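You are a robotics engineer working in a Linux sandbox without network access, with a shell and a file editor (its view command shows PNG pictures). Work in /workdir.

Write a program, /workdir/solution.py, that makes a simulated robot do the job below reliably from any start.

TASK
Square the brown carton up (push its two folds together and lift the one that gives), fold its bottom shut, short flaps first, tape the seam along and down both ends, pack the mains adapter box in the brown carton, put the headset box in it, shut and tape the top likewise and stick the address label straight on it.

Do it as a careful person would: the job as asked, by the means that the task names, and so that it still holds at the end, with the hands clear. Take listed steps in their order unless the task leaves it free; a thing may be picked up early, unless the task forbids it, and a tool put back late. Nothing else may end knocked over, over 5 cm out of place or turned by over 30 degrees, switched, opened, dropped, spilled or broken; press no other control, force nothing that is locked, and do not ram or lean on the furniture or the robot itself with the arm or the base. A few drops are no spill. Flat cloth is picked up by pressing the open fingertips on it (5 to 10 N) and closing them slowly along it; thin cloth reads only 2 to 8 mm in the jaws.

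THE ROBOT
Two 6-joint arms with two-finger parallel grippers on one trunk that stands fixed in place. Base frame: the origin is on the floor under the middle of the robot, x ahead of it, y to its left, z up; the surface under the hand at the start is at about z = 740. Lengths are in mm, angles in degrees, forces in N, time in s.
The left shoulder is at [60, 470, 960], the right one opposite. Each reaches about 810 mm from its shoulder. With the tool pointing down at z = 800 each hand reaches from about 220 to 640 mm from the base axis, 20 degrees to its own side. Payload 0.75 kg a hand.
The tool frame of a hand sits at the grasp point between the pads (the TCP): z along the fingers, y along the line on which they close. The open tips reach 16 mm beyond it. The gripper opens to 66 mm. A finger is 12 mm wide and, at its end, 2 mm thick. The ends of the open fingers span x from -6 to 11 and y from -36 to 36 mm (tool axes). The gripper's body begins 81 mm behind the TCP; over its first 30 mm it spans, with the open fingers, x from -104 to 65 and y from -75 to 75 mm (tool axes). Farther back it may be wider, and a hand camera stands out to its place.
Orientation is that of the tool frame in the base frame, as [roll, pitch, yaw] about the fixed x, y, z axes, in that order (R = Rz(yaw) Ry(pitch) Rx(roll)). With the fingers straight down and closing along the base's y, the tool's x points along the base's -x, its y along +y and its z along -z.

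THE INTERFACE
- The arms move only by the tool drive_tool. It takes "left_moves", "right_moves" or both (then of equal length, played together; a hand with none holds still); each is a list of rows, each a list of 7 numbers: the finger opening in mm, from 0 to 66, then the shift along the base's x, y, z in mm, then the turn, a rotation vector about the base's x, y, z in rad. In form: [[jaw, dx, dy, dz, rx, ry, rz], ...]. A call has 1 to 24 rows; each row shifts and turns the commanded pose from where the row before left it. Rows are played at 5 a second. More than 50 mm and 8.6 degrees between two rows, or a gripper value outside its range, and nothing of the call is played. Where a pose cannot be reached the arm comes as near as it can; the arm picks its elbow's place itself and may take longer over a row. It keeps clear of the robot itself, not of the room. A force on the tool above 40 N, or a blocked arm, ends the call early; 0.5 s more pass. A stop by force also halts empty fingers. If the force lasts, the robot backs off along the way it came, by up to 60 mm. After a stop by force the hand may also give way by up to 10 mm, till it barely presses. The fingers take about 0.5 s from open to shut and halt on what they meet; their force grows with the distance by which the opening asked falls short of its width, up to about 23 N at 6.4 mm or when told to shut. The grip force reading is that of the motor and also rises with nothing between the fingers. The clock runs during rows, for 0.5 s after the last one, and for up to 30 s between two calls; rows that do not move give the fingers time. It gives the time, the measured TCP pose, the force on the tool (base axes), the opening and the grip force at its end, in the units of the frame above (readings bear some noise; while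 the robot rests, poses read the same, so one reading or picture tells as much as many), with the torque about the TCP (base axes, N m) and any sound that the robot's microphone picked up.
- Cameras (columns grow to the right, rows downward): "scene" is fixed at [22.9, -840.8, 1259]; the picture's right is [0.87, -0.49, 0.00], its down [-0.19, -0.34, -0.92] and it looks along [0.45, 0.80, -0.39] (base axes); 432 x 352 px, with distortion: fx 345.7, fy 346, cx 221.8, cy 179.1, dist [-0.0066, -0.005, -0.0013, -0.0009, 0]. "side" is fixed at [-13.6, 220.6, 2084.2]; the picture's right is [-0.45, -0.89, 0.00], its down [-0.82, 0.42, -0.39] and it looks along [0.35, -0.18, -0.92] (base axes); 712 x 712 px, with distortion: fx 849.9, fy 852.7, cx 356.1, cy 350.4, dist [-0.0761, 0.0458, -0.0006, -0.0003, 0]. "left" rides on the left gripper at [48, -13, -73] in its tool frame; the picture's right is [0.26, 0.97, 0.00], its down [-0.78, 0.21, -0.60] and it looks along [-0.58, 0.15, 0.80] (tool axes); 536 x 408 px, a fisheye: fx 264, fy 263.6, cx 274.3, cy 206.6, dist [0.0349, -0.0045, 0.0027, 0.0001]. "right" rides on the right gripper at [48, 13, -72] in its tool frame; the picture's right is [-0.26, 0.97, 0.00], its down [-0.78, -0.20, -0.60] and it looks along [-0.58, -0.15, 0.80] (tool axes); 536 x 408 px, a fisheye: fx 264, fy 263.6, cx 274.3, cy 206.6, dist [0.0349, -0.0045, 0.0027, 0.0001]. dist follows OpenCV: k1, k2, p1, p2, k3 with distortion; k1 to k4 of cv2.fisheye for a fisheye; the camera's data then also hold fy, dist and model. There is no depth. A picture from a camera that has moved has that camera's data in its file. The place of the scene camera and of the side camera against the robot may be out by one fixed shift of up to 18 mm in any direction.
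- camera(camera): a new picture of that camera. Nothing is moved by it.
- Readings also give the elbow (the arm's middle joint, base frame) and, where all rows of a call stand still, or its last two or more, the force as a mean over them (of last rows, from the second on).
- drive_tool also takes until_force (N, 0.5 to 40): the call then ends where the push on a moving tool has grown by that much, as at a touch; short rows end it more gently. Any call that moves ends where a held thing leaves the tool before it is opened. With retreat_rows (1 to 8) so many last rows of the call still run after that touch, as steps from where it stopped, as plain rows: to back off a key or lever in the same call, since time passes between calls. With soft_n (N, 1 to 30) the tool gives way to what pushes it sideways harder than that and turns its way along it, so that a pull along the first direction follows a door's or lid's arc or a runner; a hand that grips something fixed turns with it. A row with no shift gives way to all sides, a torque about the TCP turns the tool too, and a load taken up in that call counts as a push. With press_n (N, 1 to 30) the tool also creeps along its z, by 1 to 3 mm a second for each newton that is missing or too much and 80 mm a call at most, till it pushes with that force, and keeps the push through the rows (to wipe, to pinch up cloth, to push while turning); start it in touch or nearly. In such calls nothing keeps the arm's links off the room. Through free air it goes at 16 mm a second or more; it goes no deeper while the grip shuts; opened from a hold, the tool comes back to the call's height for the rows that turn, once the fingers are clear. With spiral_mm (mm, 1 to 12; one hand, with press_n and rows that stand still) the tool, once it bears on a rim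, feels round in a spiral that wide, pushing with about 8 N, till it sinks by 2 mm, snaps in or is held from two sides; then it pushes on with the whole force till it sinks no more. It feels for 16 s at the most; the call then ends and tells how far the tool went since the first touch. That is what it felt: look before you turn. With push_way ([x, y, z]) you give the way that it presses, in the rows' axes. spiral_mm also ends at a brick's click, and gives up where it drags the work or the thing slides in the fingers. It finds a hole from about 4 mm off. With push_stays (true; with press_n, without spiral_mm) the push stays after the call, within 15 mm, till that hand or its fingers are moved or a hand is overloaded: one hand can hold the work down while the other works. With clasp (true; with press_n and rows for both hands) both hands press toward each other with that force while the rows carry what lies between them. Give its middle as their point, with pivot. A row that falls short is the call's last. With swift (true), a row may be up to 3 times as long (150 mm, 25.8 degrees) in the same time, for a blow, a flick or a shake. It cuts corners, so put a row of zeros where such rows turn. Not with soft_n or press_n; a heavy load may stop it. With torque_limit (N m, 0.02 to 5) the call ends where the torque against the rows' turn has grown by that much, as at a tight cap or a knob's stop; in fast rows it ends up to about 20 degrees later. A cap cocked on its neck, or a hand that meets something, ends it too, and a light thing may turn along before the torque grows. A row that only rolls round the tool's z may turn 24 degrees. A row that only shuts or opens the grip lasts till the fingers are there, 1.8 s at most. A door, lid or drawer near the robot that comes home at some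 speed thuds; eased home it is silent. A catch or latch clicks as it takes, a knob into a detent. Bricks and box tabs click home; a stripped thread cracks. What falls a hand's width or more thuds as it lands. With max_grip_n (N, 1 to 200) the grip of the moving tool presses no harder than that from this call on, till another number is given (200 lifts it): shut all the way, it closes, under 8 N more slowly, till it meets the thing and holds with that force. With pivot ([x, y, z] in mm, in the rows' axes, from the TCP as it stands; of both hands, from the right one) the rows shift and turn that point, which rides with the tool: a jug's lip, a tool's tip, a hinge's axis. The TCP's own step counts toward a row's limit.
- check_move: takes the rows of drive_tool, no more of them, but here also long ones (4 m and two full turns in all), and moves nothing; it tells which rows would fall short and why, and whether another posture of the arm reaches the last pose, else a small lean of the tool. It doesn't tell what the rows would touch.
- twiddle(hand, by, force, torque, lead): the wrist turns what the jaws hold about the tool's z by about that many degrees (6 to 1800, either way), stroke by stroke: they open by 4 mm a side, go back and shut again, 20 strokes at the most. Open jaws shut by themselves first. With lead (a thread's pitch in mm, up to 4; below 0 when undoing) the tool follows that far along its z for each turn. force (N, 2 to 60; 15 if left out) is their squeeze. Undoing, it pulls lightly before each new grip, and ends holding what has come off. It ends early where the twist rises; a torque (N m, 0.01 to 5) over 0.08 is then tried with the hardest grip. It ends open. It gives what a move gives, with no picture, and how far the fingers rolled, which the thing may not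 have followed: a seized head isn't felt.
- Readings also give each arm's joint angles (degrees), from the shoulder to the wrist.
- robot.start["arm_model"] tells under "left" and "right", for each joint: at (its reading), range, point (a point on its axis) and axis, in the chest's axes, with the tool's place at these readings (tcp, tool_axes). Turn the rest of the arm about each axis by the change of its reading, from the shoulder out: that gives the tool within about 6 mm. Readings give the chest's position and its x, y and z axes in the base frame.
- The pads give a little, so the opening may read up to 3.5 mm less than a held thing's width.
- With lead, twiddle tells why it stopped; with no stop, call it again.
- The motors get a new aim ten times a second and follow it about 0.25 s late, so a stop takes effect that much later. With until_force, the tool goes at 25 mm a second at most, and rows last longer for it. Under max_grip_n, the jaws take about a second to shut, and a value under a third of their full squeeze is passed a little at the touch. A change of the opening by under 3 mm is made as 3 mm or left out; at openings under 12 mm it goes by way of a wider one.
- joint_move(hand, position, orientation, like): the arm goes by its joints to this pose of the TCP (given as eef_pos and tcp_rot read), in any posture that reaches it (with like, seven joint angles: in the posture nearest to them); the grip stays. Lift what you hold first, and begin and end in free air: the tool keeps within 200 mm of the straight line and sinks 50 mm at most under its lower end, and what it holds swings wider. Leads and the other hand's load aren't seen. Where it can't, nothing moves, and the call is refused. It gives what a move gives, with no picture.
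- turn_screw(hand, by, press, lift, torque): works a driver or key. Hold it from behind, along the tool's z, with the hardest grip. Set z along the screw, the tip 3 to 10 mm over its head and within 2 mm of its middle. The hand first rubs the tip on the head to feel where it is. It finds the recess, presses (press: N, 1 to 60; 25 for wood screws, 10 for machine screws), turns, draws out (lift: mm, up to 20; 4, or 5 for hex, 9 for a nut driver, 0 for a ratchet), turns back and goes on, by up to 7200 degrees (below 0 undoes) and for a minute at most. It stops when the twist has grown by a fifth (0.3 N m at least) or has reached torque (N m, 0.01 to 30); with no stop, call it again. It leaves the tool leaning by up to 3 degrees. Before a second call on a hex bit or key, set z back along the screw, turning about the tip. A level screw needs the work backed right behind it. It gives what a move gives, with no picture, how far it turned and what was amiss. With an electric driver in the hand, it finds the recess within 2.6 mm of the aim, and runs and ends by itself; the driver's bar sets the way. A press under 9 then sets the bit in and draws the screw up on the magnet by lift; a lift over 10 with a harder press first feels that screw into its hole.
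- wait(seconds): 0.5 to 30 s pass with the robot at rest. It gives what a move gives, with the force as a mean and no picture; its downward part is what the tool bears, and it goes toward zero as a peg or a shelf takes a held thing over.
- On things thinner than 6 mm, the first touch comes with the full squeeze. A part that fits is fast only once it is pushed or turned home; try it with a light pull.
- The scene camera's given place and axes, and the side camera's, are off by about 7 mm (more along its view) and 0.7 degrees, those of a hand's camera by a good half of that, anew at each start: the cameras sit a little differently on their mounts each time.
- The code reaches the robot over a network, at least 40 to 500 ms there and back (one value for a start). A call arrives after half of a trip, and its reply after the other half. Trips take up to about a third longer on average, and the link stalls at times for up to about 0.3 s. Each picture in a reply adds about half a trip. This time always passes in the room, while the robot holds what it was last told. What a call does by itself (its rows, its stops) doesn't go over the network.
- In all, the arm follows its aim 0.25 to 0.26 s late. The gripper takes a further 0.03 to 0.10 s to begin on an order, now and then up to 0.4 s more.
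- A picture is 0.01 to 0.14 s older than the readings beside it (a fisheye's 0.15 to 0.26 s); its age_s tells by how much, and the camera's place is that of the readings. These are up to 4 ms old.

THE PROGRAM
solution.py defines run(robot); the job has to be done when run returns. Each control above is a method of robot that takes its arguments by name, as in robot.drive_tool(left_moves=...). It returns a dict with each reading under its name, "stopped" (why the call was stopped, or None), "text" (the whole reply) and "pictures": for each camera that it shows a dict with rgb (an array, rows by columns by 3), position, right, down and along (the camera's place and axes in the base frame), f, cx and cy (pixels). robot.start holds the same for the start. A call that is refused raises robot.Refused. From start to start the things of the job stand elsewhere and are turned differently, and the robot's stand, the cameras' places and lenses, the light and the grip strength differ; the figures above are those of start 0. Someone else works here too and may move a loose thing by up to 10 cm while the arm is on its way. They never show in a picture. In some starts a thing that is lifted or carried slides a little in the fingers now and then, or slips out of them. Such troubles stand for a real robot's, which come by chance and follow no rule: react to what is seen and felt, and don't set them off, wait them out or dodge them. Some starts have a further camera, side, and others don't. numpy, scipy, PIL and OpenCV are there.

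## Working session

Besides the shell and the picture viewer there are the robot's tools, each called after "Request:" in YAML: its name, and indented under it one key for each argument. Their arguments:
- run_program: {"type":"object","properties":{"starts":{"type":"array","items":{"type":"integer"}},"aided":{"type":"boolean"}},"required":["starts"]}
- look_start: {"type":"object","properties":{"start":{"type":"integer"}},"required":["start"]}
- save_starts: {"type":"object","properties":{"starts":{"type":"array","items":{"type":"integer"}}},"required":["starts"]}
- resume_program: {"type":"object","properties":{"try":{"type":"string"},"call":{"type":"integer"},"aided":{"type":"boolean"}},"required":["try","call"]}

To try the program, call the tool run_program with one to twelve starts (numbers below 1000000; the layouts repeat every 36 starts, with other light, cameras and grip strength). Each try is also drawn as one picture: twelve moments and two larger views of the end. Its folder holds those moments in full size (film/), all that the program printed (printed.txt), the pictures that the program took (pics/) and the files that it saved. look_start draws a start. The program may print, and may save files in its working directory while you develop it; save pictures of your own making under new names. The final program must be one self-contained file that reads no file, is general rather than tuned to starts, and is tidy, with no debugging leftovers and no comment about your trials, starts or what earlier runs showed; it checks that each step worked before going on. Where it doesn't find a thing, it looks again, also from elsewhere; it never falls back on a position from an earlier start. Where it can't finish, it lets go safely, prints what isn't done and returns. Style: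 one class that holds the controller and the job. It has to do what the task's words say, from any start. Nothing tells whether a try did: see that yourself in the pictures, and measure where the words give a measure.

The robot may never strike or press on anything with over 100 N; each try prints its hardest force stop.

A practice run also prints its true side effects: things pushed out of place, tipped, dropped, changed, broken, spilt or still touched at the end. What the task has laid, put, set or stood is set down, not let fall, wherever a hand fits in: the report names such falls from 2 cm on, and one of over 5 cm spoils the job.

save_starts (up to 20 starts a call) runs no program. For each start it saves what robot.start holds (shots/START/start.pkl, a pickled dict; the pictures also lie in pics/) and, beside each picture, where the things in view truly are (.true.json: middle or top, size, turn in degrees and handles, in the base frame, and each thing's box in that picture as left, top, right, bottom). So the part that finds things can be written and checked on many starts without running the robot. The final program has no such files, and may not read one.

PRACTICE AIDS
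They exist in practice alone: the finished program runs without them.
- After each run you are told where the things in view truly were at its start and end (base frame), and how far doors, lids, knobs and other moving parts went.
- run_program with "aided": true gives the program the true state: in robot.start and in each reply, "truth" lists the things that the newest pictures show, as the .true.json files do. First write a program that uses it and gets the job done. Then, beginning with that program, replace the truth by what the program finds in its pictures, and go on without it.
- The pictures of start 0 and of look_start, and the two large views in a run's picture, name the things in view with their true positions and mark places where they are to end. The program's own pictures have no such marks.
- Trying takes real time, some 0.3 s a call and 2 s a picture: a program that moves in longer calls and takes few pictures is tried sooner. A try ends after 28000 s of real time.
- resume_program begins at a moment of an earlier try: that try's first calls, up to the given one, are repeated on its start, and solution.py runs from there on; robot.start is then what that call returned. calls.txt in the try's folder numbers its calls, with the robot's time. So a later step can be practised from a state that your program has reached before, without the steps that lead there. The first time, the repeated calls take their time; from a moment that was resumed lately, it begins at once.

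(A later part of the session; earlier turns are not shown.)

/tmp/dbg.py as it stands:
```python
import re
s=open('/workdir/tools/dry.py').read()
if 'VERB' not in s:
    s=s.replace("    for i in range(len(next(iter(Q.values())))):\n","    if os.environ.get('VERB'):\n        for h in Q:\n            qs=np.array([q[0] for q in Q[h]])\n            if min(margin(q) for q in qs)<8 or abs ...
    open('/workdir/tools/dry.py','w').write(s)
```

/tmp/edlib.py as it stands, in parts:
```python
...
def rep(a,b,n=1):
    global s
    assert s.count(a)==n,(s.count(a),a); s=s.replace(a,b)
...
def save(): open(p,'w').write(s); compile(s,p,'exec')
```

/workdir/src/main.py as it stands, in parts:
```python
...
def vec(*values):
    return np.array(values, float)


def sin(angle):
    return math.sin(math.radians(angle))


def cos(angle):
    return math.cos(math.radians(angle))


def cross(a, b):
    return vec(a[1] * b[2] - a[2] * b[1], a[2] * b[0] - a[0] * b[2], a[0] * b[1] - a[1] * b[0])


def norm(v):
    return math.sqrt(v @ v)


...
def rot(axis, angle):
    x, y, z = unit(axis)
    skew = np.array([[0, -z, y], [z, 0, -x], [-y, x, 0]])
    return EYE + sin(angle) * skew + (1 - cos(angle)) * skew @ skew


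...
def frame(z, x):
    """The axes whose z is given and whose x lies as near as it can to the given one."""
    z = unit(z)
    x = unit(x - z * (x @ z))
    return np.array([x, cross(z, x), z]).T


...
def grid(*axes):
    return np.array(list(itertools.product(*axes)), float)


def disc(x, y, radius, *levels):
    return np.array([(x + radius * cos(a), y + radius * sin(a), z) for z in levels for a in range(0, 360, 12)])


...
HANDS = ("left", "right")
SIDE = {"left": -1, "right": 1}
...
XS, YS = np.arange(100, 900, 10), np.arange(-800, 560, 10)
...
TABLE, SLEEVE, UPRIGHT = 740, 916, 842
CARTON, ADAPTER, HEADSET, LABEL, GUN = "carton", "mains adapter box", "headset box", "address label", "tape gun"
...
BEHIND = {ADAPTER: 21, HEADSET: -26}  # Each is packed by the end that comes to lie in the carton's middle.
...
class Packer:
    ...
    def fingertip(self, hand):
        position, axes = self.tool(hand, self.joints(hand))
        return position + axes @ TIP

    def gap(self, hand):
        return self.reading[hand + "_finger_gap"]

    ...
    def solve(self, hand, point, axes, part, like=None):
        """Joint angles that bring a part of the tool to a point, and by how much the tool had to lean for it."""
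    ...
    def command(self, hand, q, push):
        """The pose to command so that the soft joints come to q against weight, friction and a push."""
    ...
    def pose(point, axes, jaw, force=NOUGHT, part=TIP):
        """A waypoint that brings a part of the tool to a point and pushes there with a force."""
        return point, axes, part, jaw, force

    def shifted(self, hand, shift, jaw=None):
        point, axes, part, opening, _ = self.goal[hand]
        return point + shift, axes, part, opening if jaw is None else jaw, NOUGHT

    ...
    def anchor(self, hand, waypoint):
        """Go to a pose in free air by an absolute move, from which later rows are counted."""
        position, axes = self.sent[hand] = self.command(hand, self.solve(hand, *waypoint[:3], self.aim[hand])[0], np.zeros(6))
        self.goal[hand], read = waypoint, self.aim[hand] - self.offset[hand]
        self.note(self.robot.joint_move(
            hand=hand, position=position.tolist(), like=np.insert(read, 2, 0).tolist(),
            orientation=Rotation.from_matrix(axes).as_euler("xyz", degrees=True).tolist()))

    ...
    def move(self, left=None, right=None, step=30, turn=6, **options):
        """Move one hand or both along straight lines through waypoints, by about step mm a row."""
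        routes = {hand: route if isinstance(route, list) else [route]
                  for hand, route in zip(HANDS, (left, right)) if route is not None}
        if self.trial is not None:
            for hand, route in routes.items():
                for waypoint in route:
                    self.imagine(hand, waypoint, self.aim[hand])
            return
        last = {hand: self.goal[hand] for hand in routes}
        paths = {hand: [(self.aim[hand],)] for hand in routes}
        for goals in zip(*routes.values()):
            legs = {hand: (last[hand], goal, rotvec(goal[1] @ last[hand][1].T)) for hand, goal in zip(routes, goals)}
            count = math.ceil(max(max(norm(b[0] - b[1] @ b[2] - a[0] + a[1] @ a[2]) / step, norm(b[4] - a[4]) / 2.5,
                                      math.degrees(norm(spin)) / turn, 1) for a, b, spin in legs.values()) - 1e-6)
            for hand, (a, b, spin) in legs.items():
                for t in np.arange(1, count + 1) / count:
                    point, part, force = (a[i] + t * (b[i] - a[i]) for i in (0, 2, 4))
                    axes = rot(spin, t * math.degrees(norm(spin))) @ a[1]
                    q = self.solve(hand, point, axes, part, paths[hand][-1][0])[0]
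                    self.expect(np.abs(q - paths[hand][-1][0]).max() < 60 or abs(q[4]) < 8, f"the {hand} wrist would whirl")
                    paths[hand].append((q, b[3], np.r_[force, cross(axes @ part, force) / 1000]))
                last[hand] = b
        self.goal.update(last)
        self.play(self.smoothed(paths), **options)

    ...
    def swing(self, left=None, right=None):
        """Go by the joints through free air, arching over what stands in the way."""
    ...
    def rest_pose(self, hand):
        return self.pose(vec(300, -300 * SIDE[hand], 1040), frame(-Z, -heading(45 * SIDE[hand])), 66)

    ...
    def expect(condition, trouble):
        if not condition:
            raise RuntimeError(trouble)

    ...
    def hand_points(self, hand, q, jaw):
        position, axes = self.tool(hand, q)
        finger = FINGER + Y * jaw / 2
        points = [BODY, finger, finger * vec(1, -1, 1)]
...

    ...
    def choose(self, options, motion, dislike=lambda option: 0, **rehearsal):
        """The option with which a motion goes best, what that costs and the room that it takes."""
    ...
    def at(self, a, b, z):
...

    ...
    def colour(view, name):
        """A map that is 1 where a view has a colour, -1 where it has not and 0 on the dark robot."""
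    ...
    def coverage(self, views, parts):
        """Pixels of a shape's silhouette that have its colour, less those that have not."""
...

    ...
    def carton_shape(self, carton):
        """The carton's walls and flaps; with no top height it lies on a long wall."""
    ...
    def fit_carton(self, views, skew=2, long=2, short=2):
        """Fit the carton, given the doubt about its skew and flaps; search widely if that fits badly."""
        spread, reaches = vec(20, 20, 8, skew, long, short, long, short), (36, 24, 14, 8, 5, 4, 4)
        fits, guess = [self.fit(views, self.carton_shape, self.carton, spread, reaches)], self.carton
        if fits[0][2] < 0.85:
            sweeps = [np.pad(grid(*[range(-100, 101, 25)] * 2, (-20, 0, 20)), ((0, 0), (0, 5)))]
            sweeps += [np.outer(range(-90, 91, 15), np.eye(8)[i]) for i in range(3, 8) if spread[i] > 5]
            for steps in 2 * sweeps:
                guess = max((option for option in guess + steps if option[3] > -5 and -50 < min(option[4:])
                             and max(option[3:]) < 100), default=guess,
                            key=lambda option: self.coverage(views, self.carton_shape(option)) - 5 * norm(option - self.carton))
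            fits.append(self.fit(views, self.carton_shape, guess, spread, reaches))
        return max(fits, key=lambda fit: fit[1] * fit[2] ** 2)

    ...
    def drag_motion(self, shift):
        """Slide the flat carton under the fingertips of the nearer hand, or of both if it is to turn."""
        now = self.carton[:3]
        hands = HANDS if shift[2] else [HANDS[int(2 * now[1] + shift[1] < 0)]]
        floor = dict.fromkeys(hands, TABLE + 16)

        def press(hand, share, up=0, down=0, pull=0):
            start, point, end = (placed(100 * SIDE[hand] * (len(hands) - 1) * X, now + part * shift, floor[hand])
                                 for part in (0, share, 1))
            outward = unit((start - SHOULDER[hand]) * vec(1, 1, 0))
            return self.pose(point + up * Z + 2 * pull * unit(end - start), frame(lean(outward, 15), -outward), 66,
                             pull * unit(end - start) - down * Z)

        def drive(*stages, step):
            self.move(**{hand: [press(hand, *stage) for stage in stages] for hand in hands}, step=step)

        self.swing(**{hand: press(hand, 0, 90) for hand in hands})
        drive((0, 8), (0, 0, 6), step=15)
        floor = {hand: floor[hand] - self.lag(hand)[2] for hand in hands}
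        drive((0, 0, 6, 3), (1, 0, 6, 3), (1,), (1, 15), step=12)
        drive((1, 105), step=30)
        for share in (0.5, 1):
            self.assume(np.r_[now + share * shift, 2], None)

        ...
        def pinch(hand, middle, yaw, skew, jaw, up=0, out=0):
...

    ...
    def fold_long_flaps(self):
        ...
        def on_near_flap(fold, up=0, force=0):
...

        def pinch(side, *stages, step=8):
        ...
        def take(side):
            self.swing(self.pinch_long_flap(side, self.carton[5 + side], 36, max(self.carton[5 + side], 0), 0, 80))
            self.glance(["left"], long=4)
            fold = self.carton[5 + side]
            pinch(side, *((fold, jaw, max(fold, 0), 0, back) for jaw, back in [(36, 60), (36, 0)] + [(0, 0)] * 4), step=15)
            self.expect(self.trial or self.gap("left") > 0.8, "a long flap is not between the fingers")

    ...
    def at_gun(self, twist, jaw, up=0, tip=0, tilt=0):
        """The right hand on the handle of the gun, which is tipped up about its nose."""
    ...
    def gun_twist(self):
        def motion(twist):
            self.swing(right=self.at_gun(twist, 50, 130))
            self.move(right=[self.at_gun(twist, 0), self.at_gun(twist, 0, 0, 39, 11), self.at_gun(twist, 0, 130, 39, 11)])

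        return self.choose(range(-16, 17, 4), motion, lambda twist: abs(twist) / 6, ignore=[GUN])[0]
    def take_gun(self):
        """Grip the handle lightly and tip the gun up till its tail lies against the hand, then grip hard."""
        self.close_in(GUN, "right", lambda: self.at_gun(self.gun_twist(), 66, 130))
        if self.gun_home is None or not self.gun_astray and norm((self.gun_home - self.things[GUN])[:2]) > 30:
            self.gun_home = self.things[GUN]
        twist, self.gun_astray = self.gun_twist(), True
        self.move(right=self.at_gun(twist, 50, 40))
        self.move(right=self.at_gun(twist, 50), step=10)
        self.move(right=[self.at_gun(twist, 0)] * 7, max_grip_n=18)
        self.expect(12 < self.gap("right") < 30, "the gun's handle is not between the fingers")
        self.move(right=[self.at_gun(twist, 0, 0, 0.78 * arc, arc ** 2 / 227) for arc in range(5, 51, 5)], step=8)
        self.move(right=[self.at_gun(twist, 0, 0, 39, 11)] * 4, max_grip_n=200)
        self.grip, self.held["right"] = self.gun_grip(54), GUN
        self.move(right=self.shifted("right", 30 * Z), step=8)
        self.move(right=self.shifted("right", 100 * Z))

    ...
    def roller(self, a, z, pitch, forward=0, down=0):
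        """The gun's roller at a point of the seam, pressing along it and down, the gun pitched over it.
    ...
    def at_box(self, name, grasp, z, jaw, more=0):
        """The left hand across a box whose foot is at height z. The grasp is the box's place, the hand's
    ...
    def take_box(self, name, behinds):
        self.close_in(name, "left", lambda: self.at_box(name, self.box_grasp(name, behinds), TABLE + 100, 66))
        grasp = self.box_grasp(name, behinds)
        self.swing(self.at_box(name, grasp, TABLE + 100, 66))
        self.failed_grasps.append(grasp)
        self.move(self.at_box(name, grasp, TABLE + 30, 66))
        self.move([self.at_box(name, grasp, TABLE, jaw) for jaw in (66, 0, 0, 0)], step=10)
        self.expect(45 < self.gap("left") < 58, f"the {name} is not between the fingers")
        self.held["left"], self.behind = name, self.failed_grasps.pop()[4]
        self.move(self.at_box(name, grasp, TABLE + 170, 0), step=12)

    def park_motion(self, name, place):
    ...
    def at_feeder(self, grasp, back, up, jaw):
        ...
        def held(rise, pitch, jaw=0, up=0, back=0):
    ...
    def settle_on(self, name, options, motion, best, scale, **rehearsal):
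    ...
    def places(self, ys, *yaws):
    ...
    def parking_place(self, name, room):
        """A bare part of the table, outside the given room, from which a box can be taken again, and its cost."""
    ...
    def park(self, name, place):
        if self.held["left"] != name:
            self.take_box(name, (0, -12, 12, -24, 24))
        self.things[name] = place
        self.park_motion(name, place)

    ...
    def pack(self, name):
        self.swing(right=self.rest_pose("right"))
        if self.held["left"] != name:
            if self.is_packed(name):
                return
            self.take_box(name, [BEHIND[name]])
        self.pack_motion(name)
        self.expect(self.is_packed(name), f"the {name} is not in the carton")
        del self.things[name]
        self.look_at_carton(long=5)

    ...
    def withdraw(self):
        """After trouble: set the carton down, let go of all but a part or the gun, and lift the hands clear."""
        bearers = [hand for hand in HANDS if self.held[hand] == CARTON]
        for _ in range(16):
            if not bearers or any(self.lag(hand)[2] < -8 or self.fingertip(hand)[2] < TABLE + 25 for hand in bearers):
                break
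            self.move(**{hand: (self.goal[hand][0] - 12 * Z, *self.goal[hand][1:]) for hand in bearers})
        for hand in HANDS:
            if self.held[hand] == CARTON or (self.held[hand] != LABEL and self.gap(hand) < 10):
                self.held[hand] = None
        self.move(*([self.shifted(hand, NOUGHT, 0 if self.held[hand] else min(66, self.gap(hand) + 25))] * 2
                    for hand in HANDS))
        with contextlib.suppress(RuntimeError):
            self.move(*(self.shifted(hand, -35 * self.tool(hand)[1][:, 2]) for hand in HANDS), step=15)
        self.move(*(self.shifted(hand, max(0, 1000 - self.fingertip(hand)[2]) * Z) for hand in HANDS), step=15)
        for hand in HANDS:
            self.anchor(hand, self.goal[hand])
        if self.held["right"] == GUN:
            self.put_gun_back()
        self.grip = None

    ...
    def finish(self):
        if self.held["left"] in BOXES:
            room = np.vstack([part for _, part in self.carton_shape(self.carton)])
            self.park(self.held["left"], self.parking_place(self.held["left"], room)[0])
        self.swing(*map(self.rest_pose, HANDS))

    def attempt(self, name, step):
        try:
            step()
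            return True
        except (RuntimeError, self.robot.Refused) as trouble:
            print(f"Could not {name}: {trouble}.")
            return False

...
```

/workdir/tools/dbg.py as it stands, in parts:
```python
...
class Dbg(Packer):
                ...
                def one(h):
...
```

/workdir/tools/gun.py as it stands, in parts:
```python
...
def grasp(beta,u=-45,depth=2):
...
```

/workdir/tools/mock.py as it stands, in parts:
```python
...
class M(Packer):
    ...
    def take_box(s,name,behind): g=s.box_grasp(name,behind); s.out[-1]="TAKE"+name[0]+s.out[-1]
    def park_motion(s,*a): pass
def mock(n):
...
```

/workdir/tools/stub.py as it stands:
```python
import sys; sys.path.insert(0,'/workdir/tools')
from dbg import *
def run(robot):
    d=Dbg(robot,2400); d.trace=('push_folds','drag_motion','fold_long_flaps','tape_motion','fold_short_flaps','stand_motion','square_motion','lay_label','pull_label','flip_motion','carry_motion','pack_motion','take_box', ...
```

```bash
cd /workdir; sed -n 120,140p tools/dbg.py; cat tools/edlib.py; cat > /tmp/e1.py <<'E'
import sys; sys.path.insert(0,'/workdir/tools')
from edlib import *
rep('''        self.swing(**{hand: press(hand, 0, 90) for hand in hands})
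''','''        self.swing(*(press(hand, 0, 90) if hand in hands else self.rest_pose(hand) for hand in HANDS))
''')
rep('''        self.expect(45 < self.gap("left") < 58, f"the {name} is not between the fingers")
        self.held["left"], self.behind = name, self.failed_grasps.pop()[4]
        self.move(self.at_box(name, grasp, TABLE + 170, 0), step=12)
''','''        self.expect(45 < self.gap("left") < 62, f"the {name} is not between the fingers")
        self.held["left"], self.behind = name, grasp[4]
        self.move(self.at_box(name, grasp, TABLE + 170, 0), step=12)
        self.expect(self.gap("left") > 45, f"the {name} has not come up")
        self.failed_grasps.pop()
''')
rep('''        if self.held["left"] != name:
            self.take_box(name, (0, -12, 12, -24, 24))
''','''        self.swing(right=self.rest_pose("right"))
        if self.held["left"] != name:
            self.take_box(name, (0, -12, 12, -24, 24))
''')
rep('''        self.move(right=self.at_gun(twist, 50, 40))
''','''        self.swing(right=self.at_gun(twist, 50, 130))
        self.move(right=self.at_gun(twist, 50, 40))
''')
rep('''        self.move(*(self.shifted(hand, max(0, 1000 - self.fingertip(hand)[2]) * Z) for hand in HANDS), step=15)
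        for hand in HANDS:
            self.anchor(hand, self.goal[hand])
''','''        crowded = norm(self.fingertip("left") - self.fingertip("right")) < 300
        for hand in sorted(HANDS, key=lambda hand: -self.fingertip(hand)[2]):
            with contextlib.suppress(RuntimeError):
                self.move(**{hand: self.shifted(hand, max(0, 1000 - self.fingertip(hand)[2]) * Z)}, step=15)
                self.move(**{hand: self.shifted(hand, -120 * crowded * SIDE[hand] * Y)}, step=15)
        for hand in HANDS:
            self.anchor(hand, self.goal[hand])
''')
rep('''            self.park(self.held["left"], self.parking_place(self.held["left"], room)[0])
''','''            self.park(self.held["left"], self.parking_place(self.held["left"], room)[0])
        if self.held["left"] == LABEL:
            self.swing(self.at_feeder(self.plan["label"], 0, 100, 0))
            self.move([self.at_feeder(self.plan["label"], back, 8, jaw) for back, jaw in ((0, 0), (0, 12), (50, 12))],
                      step=8)
''')
rep('''        except (RuntimeError, self.robot.Refused) as trouble:''','''        except (RuntimeError, ValueError, LookupError, self.robot.Refused) as trouble:''')
save()
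E
python3 /tmp/e1.py; awk 'length>120{print NR": "$0}' src/main.py
```

```text
    def go(s,first=0,last=99,most=4):
        s.span=slice(first,last+1); s.most=most; s.fails=0
        try: s.run()
        except StopIteration: print('given up')
        import resource; s.say('end cpu %.0f'%time.process_time(),'MB',resource.getrusage(0).ru_maxrss//1000)
def hook(name):
    def f(s,*a,**k):
        r=getattr(Packer,name)(s,*a,**k); s.shot(name); return r
    setattr(Dbg,name,f)
for name in'drag_motion push_folds stand_motion fold_long_flaps take_gun tape_motion take_box pull_label'.split(): hook(name)
p='/workdir/src/main.py'; s=open(p).read()
def rep(a,b,n=1):
    global s
    assert s.count(a)==n,(s.count(a),a); s=s.replace(a,b)
def between(a,b,new):
    global s
    i=s.index(a); j=s.index(b,i) if b else len(s); s=s[:i]+new+s[j:]
def save(): open(p,'w').write(s); compile(s,p,'exec')
100:                   grid((65,), (-26, 0, 26), (-70, -98)), disc(0, 0, 46, -150)[::3], grid((-28, 28), (-28, 28), (-215,))])
249:         position, axes = self.sent[hand] = self.command(hand, self.solve(hand, *waypoint[:3], self.aim[hand])[0], np.zeros(6))
298:                     self.expect(np.abs(q - paths[hand][-1][0]).max() < 60 or abs(q[4]) < 8, f"the {hand} wrist would whirl")
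506:                      "white": lambda: (light / 2 + 0.02, (r + b - 0.1) / 1.5, r + 0.1, 0.35 - r, b + 0.03, 0.35 - b)}[name]()
630:             count, _, stats, middles = cv2.connectedComponentsWithStats((self.colour(view, colour) > 0).astype(np.uint8))
795:                             key=lambda option: self.coverage(views, self.carton_shape(option)) - 5 * norm(option - self.carton))
1034:             pinch(side, *((fold, jaw, max(fold, 0), 0, back) for jaw, back in [(36, 60), (36, 0)] + [(0, 0)] * 4), step=15)
1038:             pinch(side, *((fold, 0, min(fold + 4, 58), 1.5 + fold / 15) for fold in folds if fold > self.carton[5 + side]))
1074:         self.move([on_near_flap(near + share * (90 - near), 1, 12.5 * share ** 0.3) for share in (0, 0.25, 0.5, 0.75, 1)], step=8)
1102:             self.move(right=[self.at_gun(twist, 0), self.at_gun(twist, 0, 0, 39, 11), self.at_gun(twist, 0, 130, 39, 11)])
1166:             route, (*hold, force) = [self.roller(a + miss[0], z + miss[1], *rest) for a, z, *rest in stages], self.goal["left"]
1228:             return self.pose(point, frame(cos(pitch) * inward - sin(pitch) * up, cross(self.along, up)), 0, force * inward)
1256:         self.both(pinch, [(15, 0, 0, 4), (30, 0, 0, 6), (42, 0, 0, 6), (30, 0, 0, 3), (16, 0), (16, 30), (16, 30)], step=8)
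1281:         return self.choose(grasps, lambda grasp: self.pick_motion(name, grasp), dislike, ignore=[name], with_carton=True)[0]
1312:             return self.at_box(name, np.r_[self.at(a, 0, 0)[:2], self.carton[2], 0, BEHIND[name]], TABLE + 7 + z, jaw, more)
1375:         self.plan[name], _, room = self.choose(options, motion, lambda option: norm((option - best) / scale), **rehearsal)
1403:         return self.settle_on("standing", self.places(range(-180, 31, 30)), motion, self.plan["bottom"][:2] + (15, 30), 40,
1445:             cells = np.clip(np.round((foot[:, :2] - (XS[0], YS[0])) / 10).astype(int), 0, np.subtract(self.bare.shape, 1))
1572:         return any((np.abs((middle - self.carton[:2]) @ rot(Z, self.carton[2])[:2, :2]) < (100, 65)).all() for middle in middles)
```

```bash
cd /workdir; cat > /tmp/e2.py <<'E'
import sys; sys.path.insert(0,'/workdir/tools')
from edlib import *
rep('''            with contextlib.suppress(RuntimeError):
                self.move(**{hand: self.shifted(hand, max(0, 1000 - self.fingertip(hand)[2]) * Z)}, step=15)
''','''            lowest = min(self.fingertip(hand)[2], self.hand_points(hand, self.aim[hand], 0)[:, 2].min() + 60)
            with contextlib.suppress(RuntimeError):
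                self.move(**{hand: self.shifted(hand, max(0, 1000 - lowest) * Z)}, step=15)
''')
rep('''grid((65,), (-26, 0, 26), (-70, -98)), disc(0, 0, 46, -150)[::3], grid((-28, 28), (-28, 28), (-215,))])''',
'''grid((65,), (-26, 0, 26), (-70, -98)), disc(0, 0, 46, -150)[::3],
                  grid((-28, 28), (-28, 28), (-215,))])''')
rep('''        position, axes = self.sent[hand] = self.command(hand, self.solve(hand, *waypoint[:3], self.aim[hand])[0], np.zeros(6))
        self.goal[hand], read = waypoint, self.aim[hand] - self.offset[hand]
''','''        q = self.solve(hand, *waypoint[:3], self.aim[hand])[0]
        position, axes = self.sent[hand] = self.command(hand, q, np.zeros(6))
        self.goal[hand], read = waypoint, q - self.offset[hand]
''')
rep('''                    q = self.solve(hand, point, axes, part, paths[hand][-1][0])[0]
                    self.expect(np.abs(q - paths[hand][-1][0]).max() < 60 or abs(q[4]) < 8, f"the {hand} wrist would whirl")
''','''                    before = paths[hand][-1][0]
                    q = self.solve(hand, point, axes, part, before)[0]
                    self.expect(np.abs(q - before).max() < 60 or abs(q[4]) < 8, f"the {hand} wrist would whirl")
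''')
rep('''r + 0.1, 0.35 - r, b + 0.03, 0.35 - b)}[name]()
            level = np.clip(10 * np.minimum.reduce(leads), -1, 1)''','''r + 0.1, 0.35 - r, b + 0.03, 0.35 - b)}
            level = np.clip(10 * np.minimum.reduce(leads[name]()), -1, 1)''')
rep('''            count, _, stats, middles = cv2.connectedComponentsWithStats((self.colour(view, colour) > 0).astype(np.uint8))
''','''            mask = (self.colour(view, colour) > 0).astype(np.uint8)
            count, _, stats, middles = cv2.connectedComponentsWithStats(mask)
''')
rep('''        spread, reaches = vec(20, 20, 8, skew, long, short, long, short), (36, 24, 14, 8, 5, 4, 4)
''','''        def promise(option):
            return self.coverage(views, self.carton_shape(option)) - 5 * norm(option - self.carton)

        spread, reaches = vec(20, 20, 8, skew, long, short, long, short), (36, 24, 14, 8, 5, 4, 4)
''')
rep('''and max(option[3:]) < 100), default=guess,
                            key=lambda option: self.coverage(views, self.carton_shape(option)) - 5 * norm(option - self.carton))''',
'''and max(option[3:]) < 100), default=guess, key=promise)''')
rep('''            fold = self.carton[5 + side]
            pinch(side, *((fold, jaw, max(fold, 0), 0, back) for jaw, back in [(36, 60), (36, 0)] + [(0, 0)] * 4), step=15)
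''','''            fold, stages = self.carton[5 + side], [(36, 60), (36, 0)] + [(0, 0)] * 4
            pinch(side, *((fold, jaw, max(fold, 0), 0, back) for jaw, back in stages), step=15)
''')
rep('''            pinch(side, *((fold, 0, min(fold + 4, 58), 1.5 + fold / 15) for fold in folds if fold > self.carton[5 + side]))
''','''            now = self.carton[5 + side]
            pinch(side, *((fold, 0, min(fold + 4, 58), 1.5 + fold / 15) for fold in folds if fold > now))
''')
rep('''        self.move([on_near_flap(near + share * (90 - near), 1, 12.5 * share ** 0.3) for share in (0, 0.25, 0.5, 0.75, 1)], step=8)
''','''        self.move([on_near_flap(near + share * (90 - near), 1, 12.5 * share ** 0.3) for share in np.linspace(0, 1, 5)],
                  step=8)
''')
rep('''            self.move(right=[self.at_gun(twist, 0), self.at_gun(twist, 0, 0, 39, 11), self.at_gun(twist, 0, 130, 39, 11)])
''','''            self.move(right=[self.at_gun(twist, 0, *stage) for stage in ((0, 0, 0), (0, 39, 11), (130, 39, 11))])
''')
rep('''            route, (*hold, force) = [self.roller(a + miss[0], z + miss[1], *rest) for a, z, *rest in stages], self.goal["left"]
''','''            route = [self.roller(a + miss[0], z + miss[1], *rest) for a, z, *rest in stages]
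            *hold, force = self.goal["left"]
''')
rep('''            return self.pose(point, frame(cos(pitch) * inward - sin(pitch) * up, cross(self.along, up)), 0, force * inward)
''','''            axes = frame(cos(pitch) * inward - sin(pitch) * up, cross(self.along, up))
            return self.pose(point, axes, 0, force * inward)
''')
rep('''(30, 0, 0, 3), (16, 0), (16, 30), (16, 30)], step=8)''','''(30, 0, 0, 3), (16, 0), (16, 30), (16, 30)],
                  step=8)''')
rep('''dislike, ignore=[name], with_carton=True)[0]''','''dislike, ignore=[name],
                           with_carton=True)[0]''')
rep('''            return self.at_box(name, np.r_[self.at(a, 0, 0)[:2], self.carton[2], 0, BEHIND[name]], TABLE + 7 + z, jaw, more)
''','''            grasp = np.r_[self.at(a, 0, 0)[:2], self.carton[2], 0, BEHIND[name]]
            return self.at_box(name, grasp, TABLE + 7 + z, jaw, more)
''')
rep('''        self.plan[name], _, room = self.choose(options, motion, lambda option: norm((option - best) / scale), **rehearsal)
''','''        """Plan a step for the option that goes well and lies near the best one. Gives the room that it takes."""
        self.plan[name], _, room = self.choose(options, motion, lambda option: norm((option - best) / scale),
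                                               **rehearsal)
''')
rep('''        return self.settle_on("standing", self.places(range(-180, 31, 30)), motion, self.plan["bottom"][:2] + (15, 30), 40,
                              **rehearsal)''','''        best = self.plan["bottom"][:2] + (15, 30)
        return self.settle_on("standing", self.places(range(-180, 31, 30)), motion, best, 40, **rehearsal)''')
rep('''            cells = np.clip(np.round((foot[:, :2] - (XS[0], YS[0])) / 10).astype(int), 0, np.subtract(self.bare.shape, 1))
''','''            cells = np.clip(np.round((foot[:, :2] - (XS[0], YS[0])) / 10), 0, (len(XS) - 1, len(YS) - 1)).astype(int)
''')
rep('''        return any((np.abs((middle - self.carton[:2]) @ rot(Z, self.carton[2])[:2, :2]) < (100, 65)).all() for middle in middles)
''','''        axes = rot(Z, self.carton[2])[:2, :2]
        return any((np.abs((middle - self.carton[:2]) @ axes) < (100, 65)).all() for middle in middles)
''')
save()
E
python3 /tmp/e2.py; awk 'length>120{print NR": "$0}' src/main.py; python3 -m pyflakes src/main.py 2>&1 | head; sed -i "s/d.pics=('tape_motion',); d.go(most=5)/d.pics=(); d.go(most=7)/" tools/stub.py; sed -i "s/^for name in'drag_motion.*$/for name in'take_box'.split(): hook(name)/" tools/dbg.py; cp tools/stub.py solution.py; OMP_NUM_THREADS=1 timeout 200 python3 tools/mock.py 19 25 | cut -c1-200
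```

```text
python3.13: No module named pyflakes
Traceback (most recent call last):
  File "/workdir/tools/mock.py", line 37, in <module>
    try: s.clear_the_way()
         ~~~~~~~~~~~~~~~^^
  File "/workdir/src/main.py", line 1490, in clear_the_way
    self.park(name, place)
    ~~~~~~~~~^^^^^^^^^^^^^
  File "/workdir/src/main.py", line 1473, in park
    self.swing(right=self.rest_pose("right"))
    ~~~~~~~~~~^^^^^^^^^^^^^^^^^^^^^^^^^^^^^^^
  File "/workdir/src/main.py", line 341, in swing
    self.play({hand: [(curve(t), goals[hand][3], np.zeros(6)) for t in times] for hand, curve in curves.items()})
    ~~~~~~~~~^^^^^^^^^^^^^^^^^^^^^^^^^^^^^^^^^^^^^^^^^^^^^^^^^^^^^^^^^^^^^^^^^^^^^^^^^^^^^^^^^^^^^^^^^^^^^^^^^^^^
  File "/workdir/src/main.py", line 262, in play
    self.note(self.robot.drive_tool(**rows, **options))
              ^^^^^^^^^^^^^^^^^^^^^
AttributeError: 'R' object has no attribute 'drive_tool'
```

```bash
cd /workdir; sed -i 's/^    def park_motion(s,\*a): pass/    def park_motion(s,*a): pass\n    def play(s,*a,**k): pass/' tools/mock.py
```

```text
(no output)
```

Request:
run_program:
  starts: [189,192,197,200,204,208,209,210,199,205,215,186]
  aided: true

```text
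start 189: the program ran to its end; ended at 863 s after 437 calls; force stops 0; side effects: none; picture: runs/097_start189/film.png
truly, at the start (base frame, mm): mains adapter box middle [487.0, 9.0, 758.0], turned 175.0 degrees; brown carton inside top [448.0, -201.0, 818.0], turned -80.0 degrees; headset box middle [435.0, 109.0, 756.0], turned -176.0 degrees; address label middle [578.0, 130.0, 815.0], turned -77.0 degrees; brown carton front bottom flap middle [404.0, -208.0, 742.0], turned to 0.0 degrees (shut 90.0, open 0.0); brown carton left bottom flap middle [402.0, -173.0, 748.0], turned to 0.0 degrees (shut 90.0, open 0.0); brown carton back bottom flap middle [429.0, -356.0, 751.0], turned to 0.0 degrees (shut 90.0, open 0.0); brown carton right bottom flap middle [439.0, -390.0, 744.0], turned to -0.0 degrees (shut 90.0, open 0.0); brown carton left wall middle [486.0, -159.0, 748.0], turned to 2.0 degrees (shut 90.0, open 0.0); brown carton back wall middle [517.0, -341.0, 751.0], turned to 178.0 degrees (shut 90.0, open 0.0); brown carton right wall middle [523.0, -376.0, 744.0], turned to 2.0 degrees (shut 90.0, open 0.0); brown carton front top flap middle [580.0, -179.0, 742.0], turned to 0.0 degrees (shut 90.0, open 0.0); brown carton left top flap middle [570.0, -145.0, 748.0], turned to 0.0 degrees (shut 90.0, open 0.0); brown carton back top flap middle [605.0, -326.0, 751.0], turned to 0.0 degrees (shut 90.0, open 0.0); brown carton right top flap middle [607.0, -362.0, 744.0], turned to -0.0 degrees (shut 90.0, open 0.0); blue tape gun middle [509.0, -589.0, 769.0], turned 8.0 degrees
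truly, at the end (base frame, mm): brown carton middle [461.0, -58.0, 792.0], turned -42.0 degrees; mains adapter box middle [448.0, -146.0, 765.0], turned 135.0 degrees; brown carton inside top [410.0, -115.0, 748.0], turned -42.0 degrees; headset box middle [366.0, -66.0, 763.0], turned 137.0 degrees; address label middle [396.0, -138.0, 845.0], turned -133.0 degrees; brown carton back top flap middle [380.0, -141.0, 843.0], turned to 90.2 degrees (shut 90.0, open 0.0); brown carton back wall middle [355.0, -169.0, 792.0], turned to 88.4 degrees (shut 90.0, open 0.0); brown carton right top flap middle [463.0, -163.0, 839.0], turned to 89.9 degrees (shut 90.0, open 0.0); brown carton left top flap middle [353.0, -65.0, 839.0], turned to 89.9 degrees (shut 90.0, open 0.0); brown carton front top flap middle [436.0, -87.0, 843.0], turned to 90.2 degrees (shut 90.0, open 0.0); brown carton right wall middle [491.0, -189.0, 792.0], turned to 91.6 degrees (shut 90.0, open 0.0); brown carton back bottom flap middle [380.0, -141.0, 742.0], turned to 90.0 degrees (shut 90.0, open 0.0); brown carton left wall middle [325.0, -39.0, 792.0], turned to 91.6 degrees (shut 90.0, open 0.0); brown carton left bottom flap middle [353.0, -65.0, 745.0], turned to 89.7 degrees (shut 90.0, open 0.0); brown carton front bottom flap middle [436.0, -87.0, 742.0], turned to 90.0 degrees (shut 90.0, open 0.0); label feeder middle [604.0, 135.0, 777.0], turned -77.0 degrees
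truly, parts that move: brown carton front bottom flap turns from 90 (shut) to 0 (open) degrees: 0 at the start, -11.4 to 90.3 on the way, 90 at the end; brown carton left bottom flap turns from 90 (shut) to 0 (open) degrees: 0 at the start, -0.3 to 101.7 on the way, 89.7 at the end; brown carton back bottom flap turns from 90 (shut) to 0 (open) degrees: 0 at the start, 0 to 90.3 on the way, 90 at the end; brown carton right bottom flap turns from 90 (shut) to 0 (open) degrees: -0 at the start, -0.2 to 106 on the way, 89.7 at the end; brown carton left wall turns from 90 (shut) to 0 (open) degrees: 2 at the start, 2 to 123 on the way, 91.6 at the end; brown carton back wall turns from 90 (shut) to 0 (open) degrees: 178 at the start, 57 to 178 on the way, 88.4 at the end; brown carton right wall turns from 90 (shut) to 0 (open) degrees: 2 at the start, 2 to 123 on the way, 91.6 at the end; brown carton front top flap turns from 90 (shut) to 0 (open) degrees: 0 at the start, -9.9 to 90.3 on the way, 90.2 at the end
The job is done.

start 192: the program ran to its end; ended at 1011 s after 557 calls; force stops 0; side effects: none; picture: runs/097_start192/film.png
truly, at the start (base frame, mm): brown carton middle [469.0, -239.0, 742.0], turned -99.0 degrees; mains adapter box middle [393.0, 15.0, 758.0], turned 46.0 degrees; brown carton inside top [425.0, -232.0, 818.0], turned -99.0 degrees; headset box middle [401.0, 141.0, 756.0], turned 1.0 degrees; address label middle [528.0, 111.0, 815.0], turned -96.0 degrees; label feeder middle [554.0, 109.0, 777.0], turned -96.0 degrees; brown carton front bottom flap middle [382.0, -225.0, 742.0], turned to 0.0 degrees (shut 90.0, open 0.0); brown carton left bottom flap middle [391.0, -191.0, 748.0], turned to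 0.0 degrees (shut 90.0, open 0.0); brown carton back bottom flap middle [359.0, -373.0, 751.0], turned to 0.0 degrees (shut 90.0, open 0.0); brown carton left wall middle [475.0, -204.0, 748.0], turned to 2.0 degrees (shut 90.0, open 0.0); brown carton back wall middle [447.0, -387.0, 751.0], turned to 178.0 degrees (shut 90.0, open 0.0); brown carton left top flap middle [559.0, -217.0, 748.0], turned to 0.0 degrees (shut 90.0, open 0.0); brown carton front top flap middle [557.0, -252.0, 742.0], turned to 0.0 degrees (shut 90.0, open 0.0); brown carton back top flap middle [534.0, -400.0, 751.0], turned to 0.0 degrees (shut 90.0, open 0.0)
truly, at the end (base frame, mm): brown carton middle [429.0, -49.0, 792.0], turned -38.0 degrees; mains adapter box middle [415.0, -136.0, 765.0], turned 141.0 degrees; headset box middle [333.0, -65.0, 763.0], turned -36.0 degrees; address label middle [528.0, 111.0, 815.0], turned -96.0 degrees; brown carton back top flap middle [349.0, -143.0, 866.0], turned to 52.8 degrees (shut 90.0, open 0.0); brown carton right top flap middle [438.0, -153.0, 840.0], turned to 88.4 degrees (shut 90.0, open 0.0); brown carton back wall middle [330.0, -167.0, 792.0], turned to 88.3 degrees (shut 90.0, open 0.0); brown carton front top flap middle [410.0, -73.0, 866.0], turned to 52.6 degrees (shut 90.0, open 0.0); brown carton left top flap middle [321.0, -64.0, 840.0], turned to 88.5 degrees (shut 90.0, open 0.0); brown carton right wall middle [468.0, -177.0, 792.0], turned to 91.7 degrees (shut 90.0, open 0.0); brown carton back bottom flap middle [354.0, -137.0, 742.0], turned to 90.0 degrees (shut 90.0, open 0.0); brown carton right bottom flap middle [438.0, -153.0, 745.0], turned to 89.7 degrees (shut 90.0, open 0.0); brown carton left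 wall middle [292.0, -39.0, 792.0], turned to 91.7 degrees (shut 90.0, open 0.0); label feeder middle [554.0, 109.0, 777.0], turned -96.0 degrees
truly, parts that move: brown carton front bottom flap turns from 90 (shut) to 0 (open) degrees: 0 at the start, -12 to 90.3 on the way, 90 at the end; brown carton left bottom flap turns from 90 (shut) to 0 (open) degrees: 0 at the start, 0 to 104.1 on the way, 89.7 at the end; brown carton back bottom flap turns from 90 (shut) to 0 (open) degrees: 0 at the start, 0 to 90.3 on the way, 90 at the end; brown carton left wall turns from 90 (shut) to 0 (open) degrees: 2 at the start, 2 to 134.7 on the way, 91.7 at the end; brown carton back wall turns from 90 (shut) to 0 (open) degrees: 178 at the start, 45.3 to 178 on the way, 88.3 at the end; brown carton left top flap turns from 90 (shut) to 0 (open) degrees: 0 at the start, 0 to 108.8 on the way, 88.5 at the end; brown carton front top flap turns from 90 (shut) to 0 (open) degrees: 0 at the start, -10.3 to 90.3 on the way, 52.6 at the end; brown carton back top flap turns from 90 (shut) to 0 (open) degrees: 0 at the start, -16.9 to 90.3 on the way, 52.8 at the end
FAIL shut and tape the top RuntimeError('a move was cut short (stopped in row 4 (right hand): the held thing left the tool; the commanded pose is n
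FAIL shut and tape the top RuntimeError('the tape gun is not to be seen')
FAIL shut and tape the top RuntimeError('the tape gun is not to be seen')
FAIL shut and tape the top RuntimeError('the tape gun is not to be seen')
FAIL shut and tape the top RuntimeError('the tape gun is not to be seen')
Not done: shut and tape the top; stick the label on.

start 197: the program ran to its end; ended at 756 s after 460 calls; force stops 0; side effects: none; picture: runs/097_start197/film.png
truly, at the start (base frame, mm): brown carton middle [366.0, 0.0, 742.0], turned -90.0 degrees; mains adapter box middle [370.0, 208.0, 758.0], turned -178.0 degrees; brown carton inside top [321.0, 0.0, 818.0], turned -90.0 degrees; headset box middle [370.0, 327.0, 756.0], turned 116.0 degrees; address label middle [481.0, 255.0, 815.0], turned -90.0 degrees; brown carton left bottom flap middle [281.0, 35.0, 748.0], turned to 0.0 degrees (shut 90.0, open 0.0); brown carton front bottom flap middle [277.0, 0.0, 742.0], turned to 0.0 degrees (shut 90.0, open 0.0); brown carton left wall middle [366.0, 35.0, 748.0], turned to 2.0 degrees (shut 90.0, open 0.0); brown carton back bottom flap middle [277.0, -150.0, 751.0], turned to 0.0 degrees (shut 90.0, open 0.0); brown carton back wall middle [366.0, -150.0, 751.0], turned to 178.0 degrees (shut 90.0, open 0.0); brown carton left top flap middle [451.0, 35.0, 748.0], turned to 0.0 degrees (shut 90.0, open 0.0); brown carton front top flap middle [455.0, 0.0, 742.0], turned to 0.0 degrees (shut 90.0, open 0.0); brown carton back top flap middle [455.0, -150.0, 751.0], turned to 0.0 degrees (shut 90.0, open 0.0); label feeder middle [507.0, 255.0, 777.0], turned -90.0 degrees
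truly, at the end (base frame, mm): brown carton middle [424.0, -40.0, 792.0], turned -91.0 degrees; mains adapter box middle [348.0, -79.0, 765.0], turned 91.0 degrees; brown carton inside top [347.0, -39.0, 748.0], turned -91.0 degrees; headset box middle [374.0, 366.0, 766.0], turned 129.0 degrees; address label middle [481.0, 255.0, 815.0], turned -90.0 degrees; brown carton right top flap middle [346.0, -148.0, 877.0], turned to -0.0 degrees (shut 90.0, open 0.0); brown carton left top flap middle [349.0, 76.0, 877.0], turned to 0.0 degrees (shut 90.0, open 0.0); brown carton right wall middle [345.0, -148.0, 792.0], turned to 92.3 degrees (shut 90.0, open 0.0); brown carton back top flap middle [264.0, -31.0, 881.0], turned to -10.4 degrees (shut 90.0, open 0.0); blue tape gun middle [399.0, -406.0, 769.0], turned 16.0 degrees; brown carton front top flap middle [431.0, -40.0, 881.0], turned to -10.3 degrees (shut 90.0, open 0.0); brown carton left wall middle [349.0, 76.0, 792.0], turned to 92.3 degrees (shut 90.0, open 0.0); label feeder middle [507.0, 255.0, 777.0], turned -90.0 degrees; brown carton right bottom flap middle [348.0, -110.0, 745.0], turned to 89.8 degrees (shut 90.0, open 0.0); brown carton back wall middle [271.0, -31.0, 792.0], turned to 87.7 degrees (shut 90.0, open 0.0); brown carton left bottom flap middle [347.0, 38.0, 746.0], turned to 89.8 degrees (shut 90.0, open 0.0)
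truly, parts that move: brown carton left bottom flap turns from 90 (shut) to 0 (open) degrees: 0 at the start, -0.1 to 102.2 on the way, 89.8 at the end; brown carton front bottom flap turns from 90 (shut) to 0 (open) degrees: 0 at the start, -11.6 to 90.3 on the way, 90.1 at the end; brown carton left wall turns from 90 (shut) to 0 (open) degrees: 2 at the start, 2 to 135 on the way, 92.3 at the end; brown carton back bottom flap turns from 90 (shut) to 0 (open) degrees: 0 at the start, 0 to 90.3 on the way, 90.1 at the end; brown carton back wall turns from 90 (shut) to 0 (open) degrees: 178 at the start, 45 to 178 on the way, 87.7 at the end; brown carton left top flap turns from 90 (shut) to 0 (open) degrees: 0 at the start, 0 to 0 on the way, 0 at the end; brown carton front top flap turns from 90 (shut) to 0 (open) degrees: 0 at the start, -10.3 to 3.1 on the way, -10.3 at the end; brown carton back top flap turns from 90 (shut) to 0 (open) degrees: 0 at the start, -10.4 to 1.3 on the way, -10.4 at the end
FAIL make room RuntimeError('the headset box is not between the fingers')
FAIL pack the headset box RuntimeError('the headset box is not to be seen')
FAIL pack the headset box RuntimeError('the headset box is not to be seen')
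FAIL pack the headset box RuntimeError('the headset box is not to be seen')
FAIL pack the headset box RuntimeError('the headset box is not to be seen')
FAIL pack the headset box RuntimeError('the headset box is not to be seen')
Not done: pack the headset box; fold the short top flaps; shut and tape the top; stick the label on.

start 200: the program ran to its end; ended at 953 s after 430 calls; force stops 0; side effects: none; picture: runs/097_start200/film.png
truly, at the start (base frame, mm): brown carton middle [362.0, -131.0, 742.0], turned -86.0 degrees; mains adapter box middle [243.0, 174.0, 758.0], turned 81.0 degrees; brown carton inside top [318.0, -134.0, 818.0], turned -86.0 degrees; headset box middle [343.0, 129.0, 756.0], turned -30.0 degrees; address label middle [538.0, 139.0, 815.0], turned -72.0 degrees; brown carton left wall middle [360.0, -96.0, 748.0], turned to 2.0 degrees (shut 90.0, open 0.0); brown carton left bottom flap middle [275.0, -102.0, 748.0], turned to 0.0 degrees (shut 90.0, open 0.0); brown carton front bottom flap middle [274.0, -137.0, 742.0], turned to 0.0 degrees (shut 90.0, open 0.0); brown carton left top flap middle [445.0, -89.0, 748.0], turned to 0.0 degrees (shut 90.0, open 0.0); brown carton front top flap middle [451.0, -124.0, 742.0], turned to 0.0 degrees (shut 90.0, open 0.0); brown carton back wall middle [373.0, -280.0, 751.0], turned to 178.0 degrees (shut 90.0, open 0.0); brown carton back bottom flap middle [285.0, -287.0, 751.0], turned to 0.0 degrees (shut 90.0, open 0.0); brown carton back top flap middle [462.0, -274.0, 751.0], turned to 0.0 degrees (shut 90.0, open 0.0); label feeder middle [563.0, 148.0, 777.0], turned -72.0 degrees; leaflet middle [728.0, -162.0, 873.0], turned -86.0 degrees
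truly, at the end (base frame, mm): brown carton middle [432.0, -60.0, 792.0], turned -42.0 degrees; mains adapter box middle [414.0, -146.0, 765.0], turned 137.0 degrees; brown carton inside top [381.0, -116.0, 748.0], turned -42.0 degrees; headset box middle [330.0, -73.0, 763.0], turned -41.0 degrees; address label middle [363.0, -134.0, 845.0], turned -133.0 degrees; brown carton back top flap middle [351.0, -141.0, 843.0], turned to 90.2 degrees (shut 90.0, open 0.0); brown carton right top flap middle [434.0, -163.0, 839.0], turned to 89.9 degrees (shut 90.0, open 0.0); brown carton back wall middle [325.0, -170.0, 792.0], turned to 88.1 degrees (shut 90.0, open 0.0); brown carton front top flap middle [407.0, -88.0, 843.0], turned to 90.2 degrees (shut 90.0, open 0.0); brown carton left top flap middle [323.0, -66.0, 839.0], turned to 89.9 degrees (shut 90.0, open 0.0); brown carton right wall middle [461.0, -190.0, 792.0], turned to 91.9 degrees (shut 90.0, open 0.0); brown carton back bottom flap middle [351.0, -141.0, 742.0], turned to 90.0 degrees (shut 90.0, open 0.0); brown carton left wall middle [296.0, -39.0, 792.0], turned to 91.9 degrees (shut 90.0, open 0.0); brown carton left bottom flap middle [323.0, -66.0, 745.0], turned to 89.7 degrees (shut 90.0, open 0.0); brown carton front bottom flap middle [407.0, -88.0, 742.0], turned to 90.0 degrees (shut 90.0, open 0.0); blue tape gun middle [463.0, -506.0, 769.0], turned 15.0 degrees
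truly, parts that move: brown carton left wall turns from 90 (shut) to 0 (open) degrees: 2 at the start, 2 to 135 on the way, 91.9 at the end; brown carton left bottom flap turns from 90 (shut) to 0 (open) degrees: 0 at the start, -0.4 to 103.3 on the way, 89.7 at the end; brown carton front bottom flap turns from 90 (shut) to 0 (open) degrees: 0 at the start, -9.4 to 90.3 on the way, 90 at the end; brown carton left top flap turns from 90 (shut) to 0 (open) degrees: 0 at the start, 0 to 104.5 on the way, 89.9 at the end; brown carton front top flap turns from 90 (shut) to 0 (open) degrees: 0 at the start, -10.4 to 90.3 on the way, 90.2 at the end; brown carton back wall turns from 90 (shut) to 0 (open) degrees: 178 at the start, 45 to 178 on the way, 88.1 at the end; brown carton back bottom flap turns from 90 (shut) to 0 (open) degrees: 0 at the start, -0.1 to 90.3 on the way, 90 at the end; brown carton back top flap turns from 90 (shut) to 0 (open) degrees: 0 at the start, -21.1 to 90.3 on the way, 90.2 at the end
The job is done.

start 204: the program ran to its end; ended at 795 s after 402 calls; force stops 0; side effects: none; picture: runs/097_start204/film.png
truly, at the start (base frame, mm): brown carton middle [366.0, -50.0, 742.0], turned -90.0 degrees; mains adapter box middle [244.0, 263.0, 758.0], turned -97.0 degrees; brown carton inside top [321.0, -50.0, 818.0], turned -90.0 degrees; headset box middle [380.0, 165.0, 756.0], turned -121.0 degrees; address label middle [481.0, 205.0, 815.0], turned -90.0 degrees; brown carton back wall middle [366.0, -200.0, 751.0], turned to 178.0 degrees (shut 90.0, open 0.0); brown carton left wall middle [366.0, -15.0, 748.0], turned to 2.0 degrees (shut 90.0, open 0.0); brown carton front bottom flap middle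 [277.0, -50.0, 742.0], turned to 0.0 degrees (shut 90.0, open 0.0); brown carton left bottom flap middle [281.0, -15.0, 748.0], turned to 0.0 degrees (shut 90.0, open 0.0); brown carton back bottom flap middle [277.0, -200.0, 751.0], turned to 0.0 degrees (shut 90.0, open 0.0); brown carton front top flap middle [455.0, -50.0, 742.0], turned to 0.0 degrees (shut 90.0, open 0.0); brown carton left top flap middle [451.0, -15.0, 748.0], turned to 0.0 degrees (shut 90.0, open 0.0); brown carton back top flap middle [455.0, -200.0, 751.0], turned to 0.0 degrees (shut 90.0, open 0.0); label feeder middle [507.0, 205.0, 777.0], turned -90.0 degrees; blue tape gun middle [400.0, -461.0, 769.0], turned 10.0 degrees
truly, at the end (base frame, mm): brown carton middle [425.0, -44.0, 792.0], turned -41.0 degrees; mains adapter box middle [407.0, -133.0, 765.0], turned 139.0 degrees; brown carton inside top [374.0, -101.0, 748.0], turned -41.0 degrees; headset box middle [327.0, -60.0, 763.0], turned -40.0 degrees; address label middle [359.0, -121.0, 845.0], turned -131.0 degrees; brown carton back top flap middle [345.0, -127.0, 843.0], turned to 90.2 degrees (shut 90.0, open 0.0); brown carton right top flap middle [428.0, -147.0, 839.0], turned to 89.9 degrees (shut 90.0, open 0.0); brown carton back wall middle [319.0, -155.0, 792.0], turned to 88.1 degrees (shut 90.0, open 0.0); brown carton front top flap middle [400.0, -72.0, 843.0], turned to 90.2 degrees (shut 90.0, open 0.0); brown carton left top flap middle [316.0, -52.0, 839.0], turned to 89.9 degrees (shut 90.0, open 0.0); brown carton right wall middle [456.0, -174.0, 792.0], turned to 91.9 degrees (shut 90.0, open 0.0); blue tape gun middle [400.0, -463.0, 769.0], turned 14.0 degrees; label feeder middle [507.0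, 205.0, 777.0], turned -90.0 degrees; brown carton back bottom flap middle [345.0, -127.0, 742.0], turned to 90.0 degrees (shut 90.0, open 0.0); brown carton left wall middle [288.0, -26.0, 792.0], turned to 91.9 degrees (shut 90.0, open 0.0); brown carton left bottom flap middle [316.0, -52.0, 745.0], turned to 89.7 degrees (shut 90.0, open 0.0)
truly, parts that move: brown carton back wall turns from 90 (shut) to 0 (open) degrees: 178 at the start, 45 to 178 on the way, 88.1 at the end; brown carton left wall turns from 90 (shut) to 0 (open) degrees: 2 at the start, 2 to 135 on the way, 91.9 at the end; brown carton front bottom flap turns from 90 (shut) to 0 (open) degrees: 0 at the start, -9 to 90.3 on the way, 90 at the end; brown carton left bottom flap turns from 90 (shut) to 0 (open) degrees: 0 at the start, -0.3 to 99.9 on the way, 89.7 at the end; brown carton back bottom flap turns from 90 (shut) to 0 (open) degrees: 0 at the start, 0 to 90.3 on the way, 90 at the end; brown carton front top flap turns from 90 (shut) to 0 (open) degrees: 0 at the start, -10.2 to 90.3 on the way, 90.2 at the end; brown carton left top flap turns from 90 (shut) to 0 (open) degrees: 0 at the start, 0 to 104.1 on the way, 89.9 at the end; brown carton back top flap turns from 90 (shut) to 0 (open) degrees: 0 at the start, -19.6 to 90.3 on the way, 90.2 at the end
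The job is done.

start 208: the program ran to its end; ended at 1043 s after 516 calls; force stops 0; side effects: none; picture: runs/097_start208/film.png
truly, at the start (base frame, mm): mains adapter box middle [409.0, -12.0, 758.0], turned 81.0 degrees; brown carton inside top [377.0, -204.0, 818.0], turned -86.0 degrees; headset box middle [397.0, 155.0, 756.0], turned -116.0 degrees; address label middle [633.0, 111.0, 815.0], turned -111.0 degrees; brown carton back wall middle [432.0, -350.0, 751.0], turned to 178.0 degrees (shut 90.0, open 0.0); brown carton back bottom flap middle [343.0, -356.0, 751.0], turned to 0.0 degrees (shut 90.0, open 0.0); brown carton right wall middle [434.0, -385.0, 744.0], turned to 2.0 degrees (shut 90.0, open 0.0); brown carton right bottom flap middle [350.0, -391.0, 744.0], turned to -0.0 degrees (shut 90.0, open 0.0); brown carton back top flap middle [520.0, -344.0, 751.0], turned to 0.0 degrees (shut 90.0, open 0.0); brown carton front bottom flap middle [333.0, -207.0, 742.0], turned to 0.0 degrees (shut 90.0, open 0.0); brown carton left wall middle [419.0, -165.0, 748.0], turned to 2.0 degrees (shut 90.0, open 0.0); brown carton left bottom flap middle [334.0, -171.0, 748.0], turned to 0.0 degrees (shut 90.0, open 0.0); brown carton right top flap middle [519.0, -379.0, 744.0], turned to -0.0 degrees (shut 90.0, open 0.0); brown carton front top flap middle [510.0, -194.0, 742.0], turned to 0.0 degrees (shut 90.0, open 0.0); brown carton left top flap middle [504.0, -159.0, 748.0], turned to 0.0 degrees (shut 90.0, open 0.0); blue tape gun middle [530.0, -598.0, 769.0], turned 8.0 degrees
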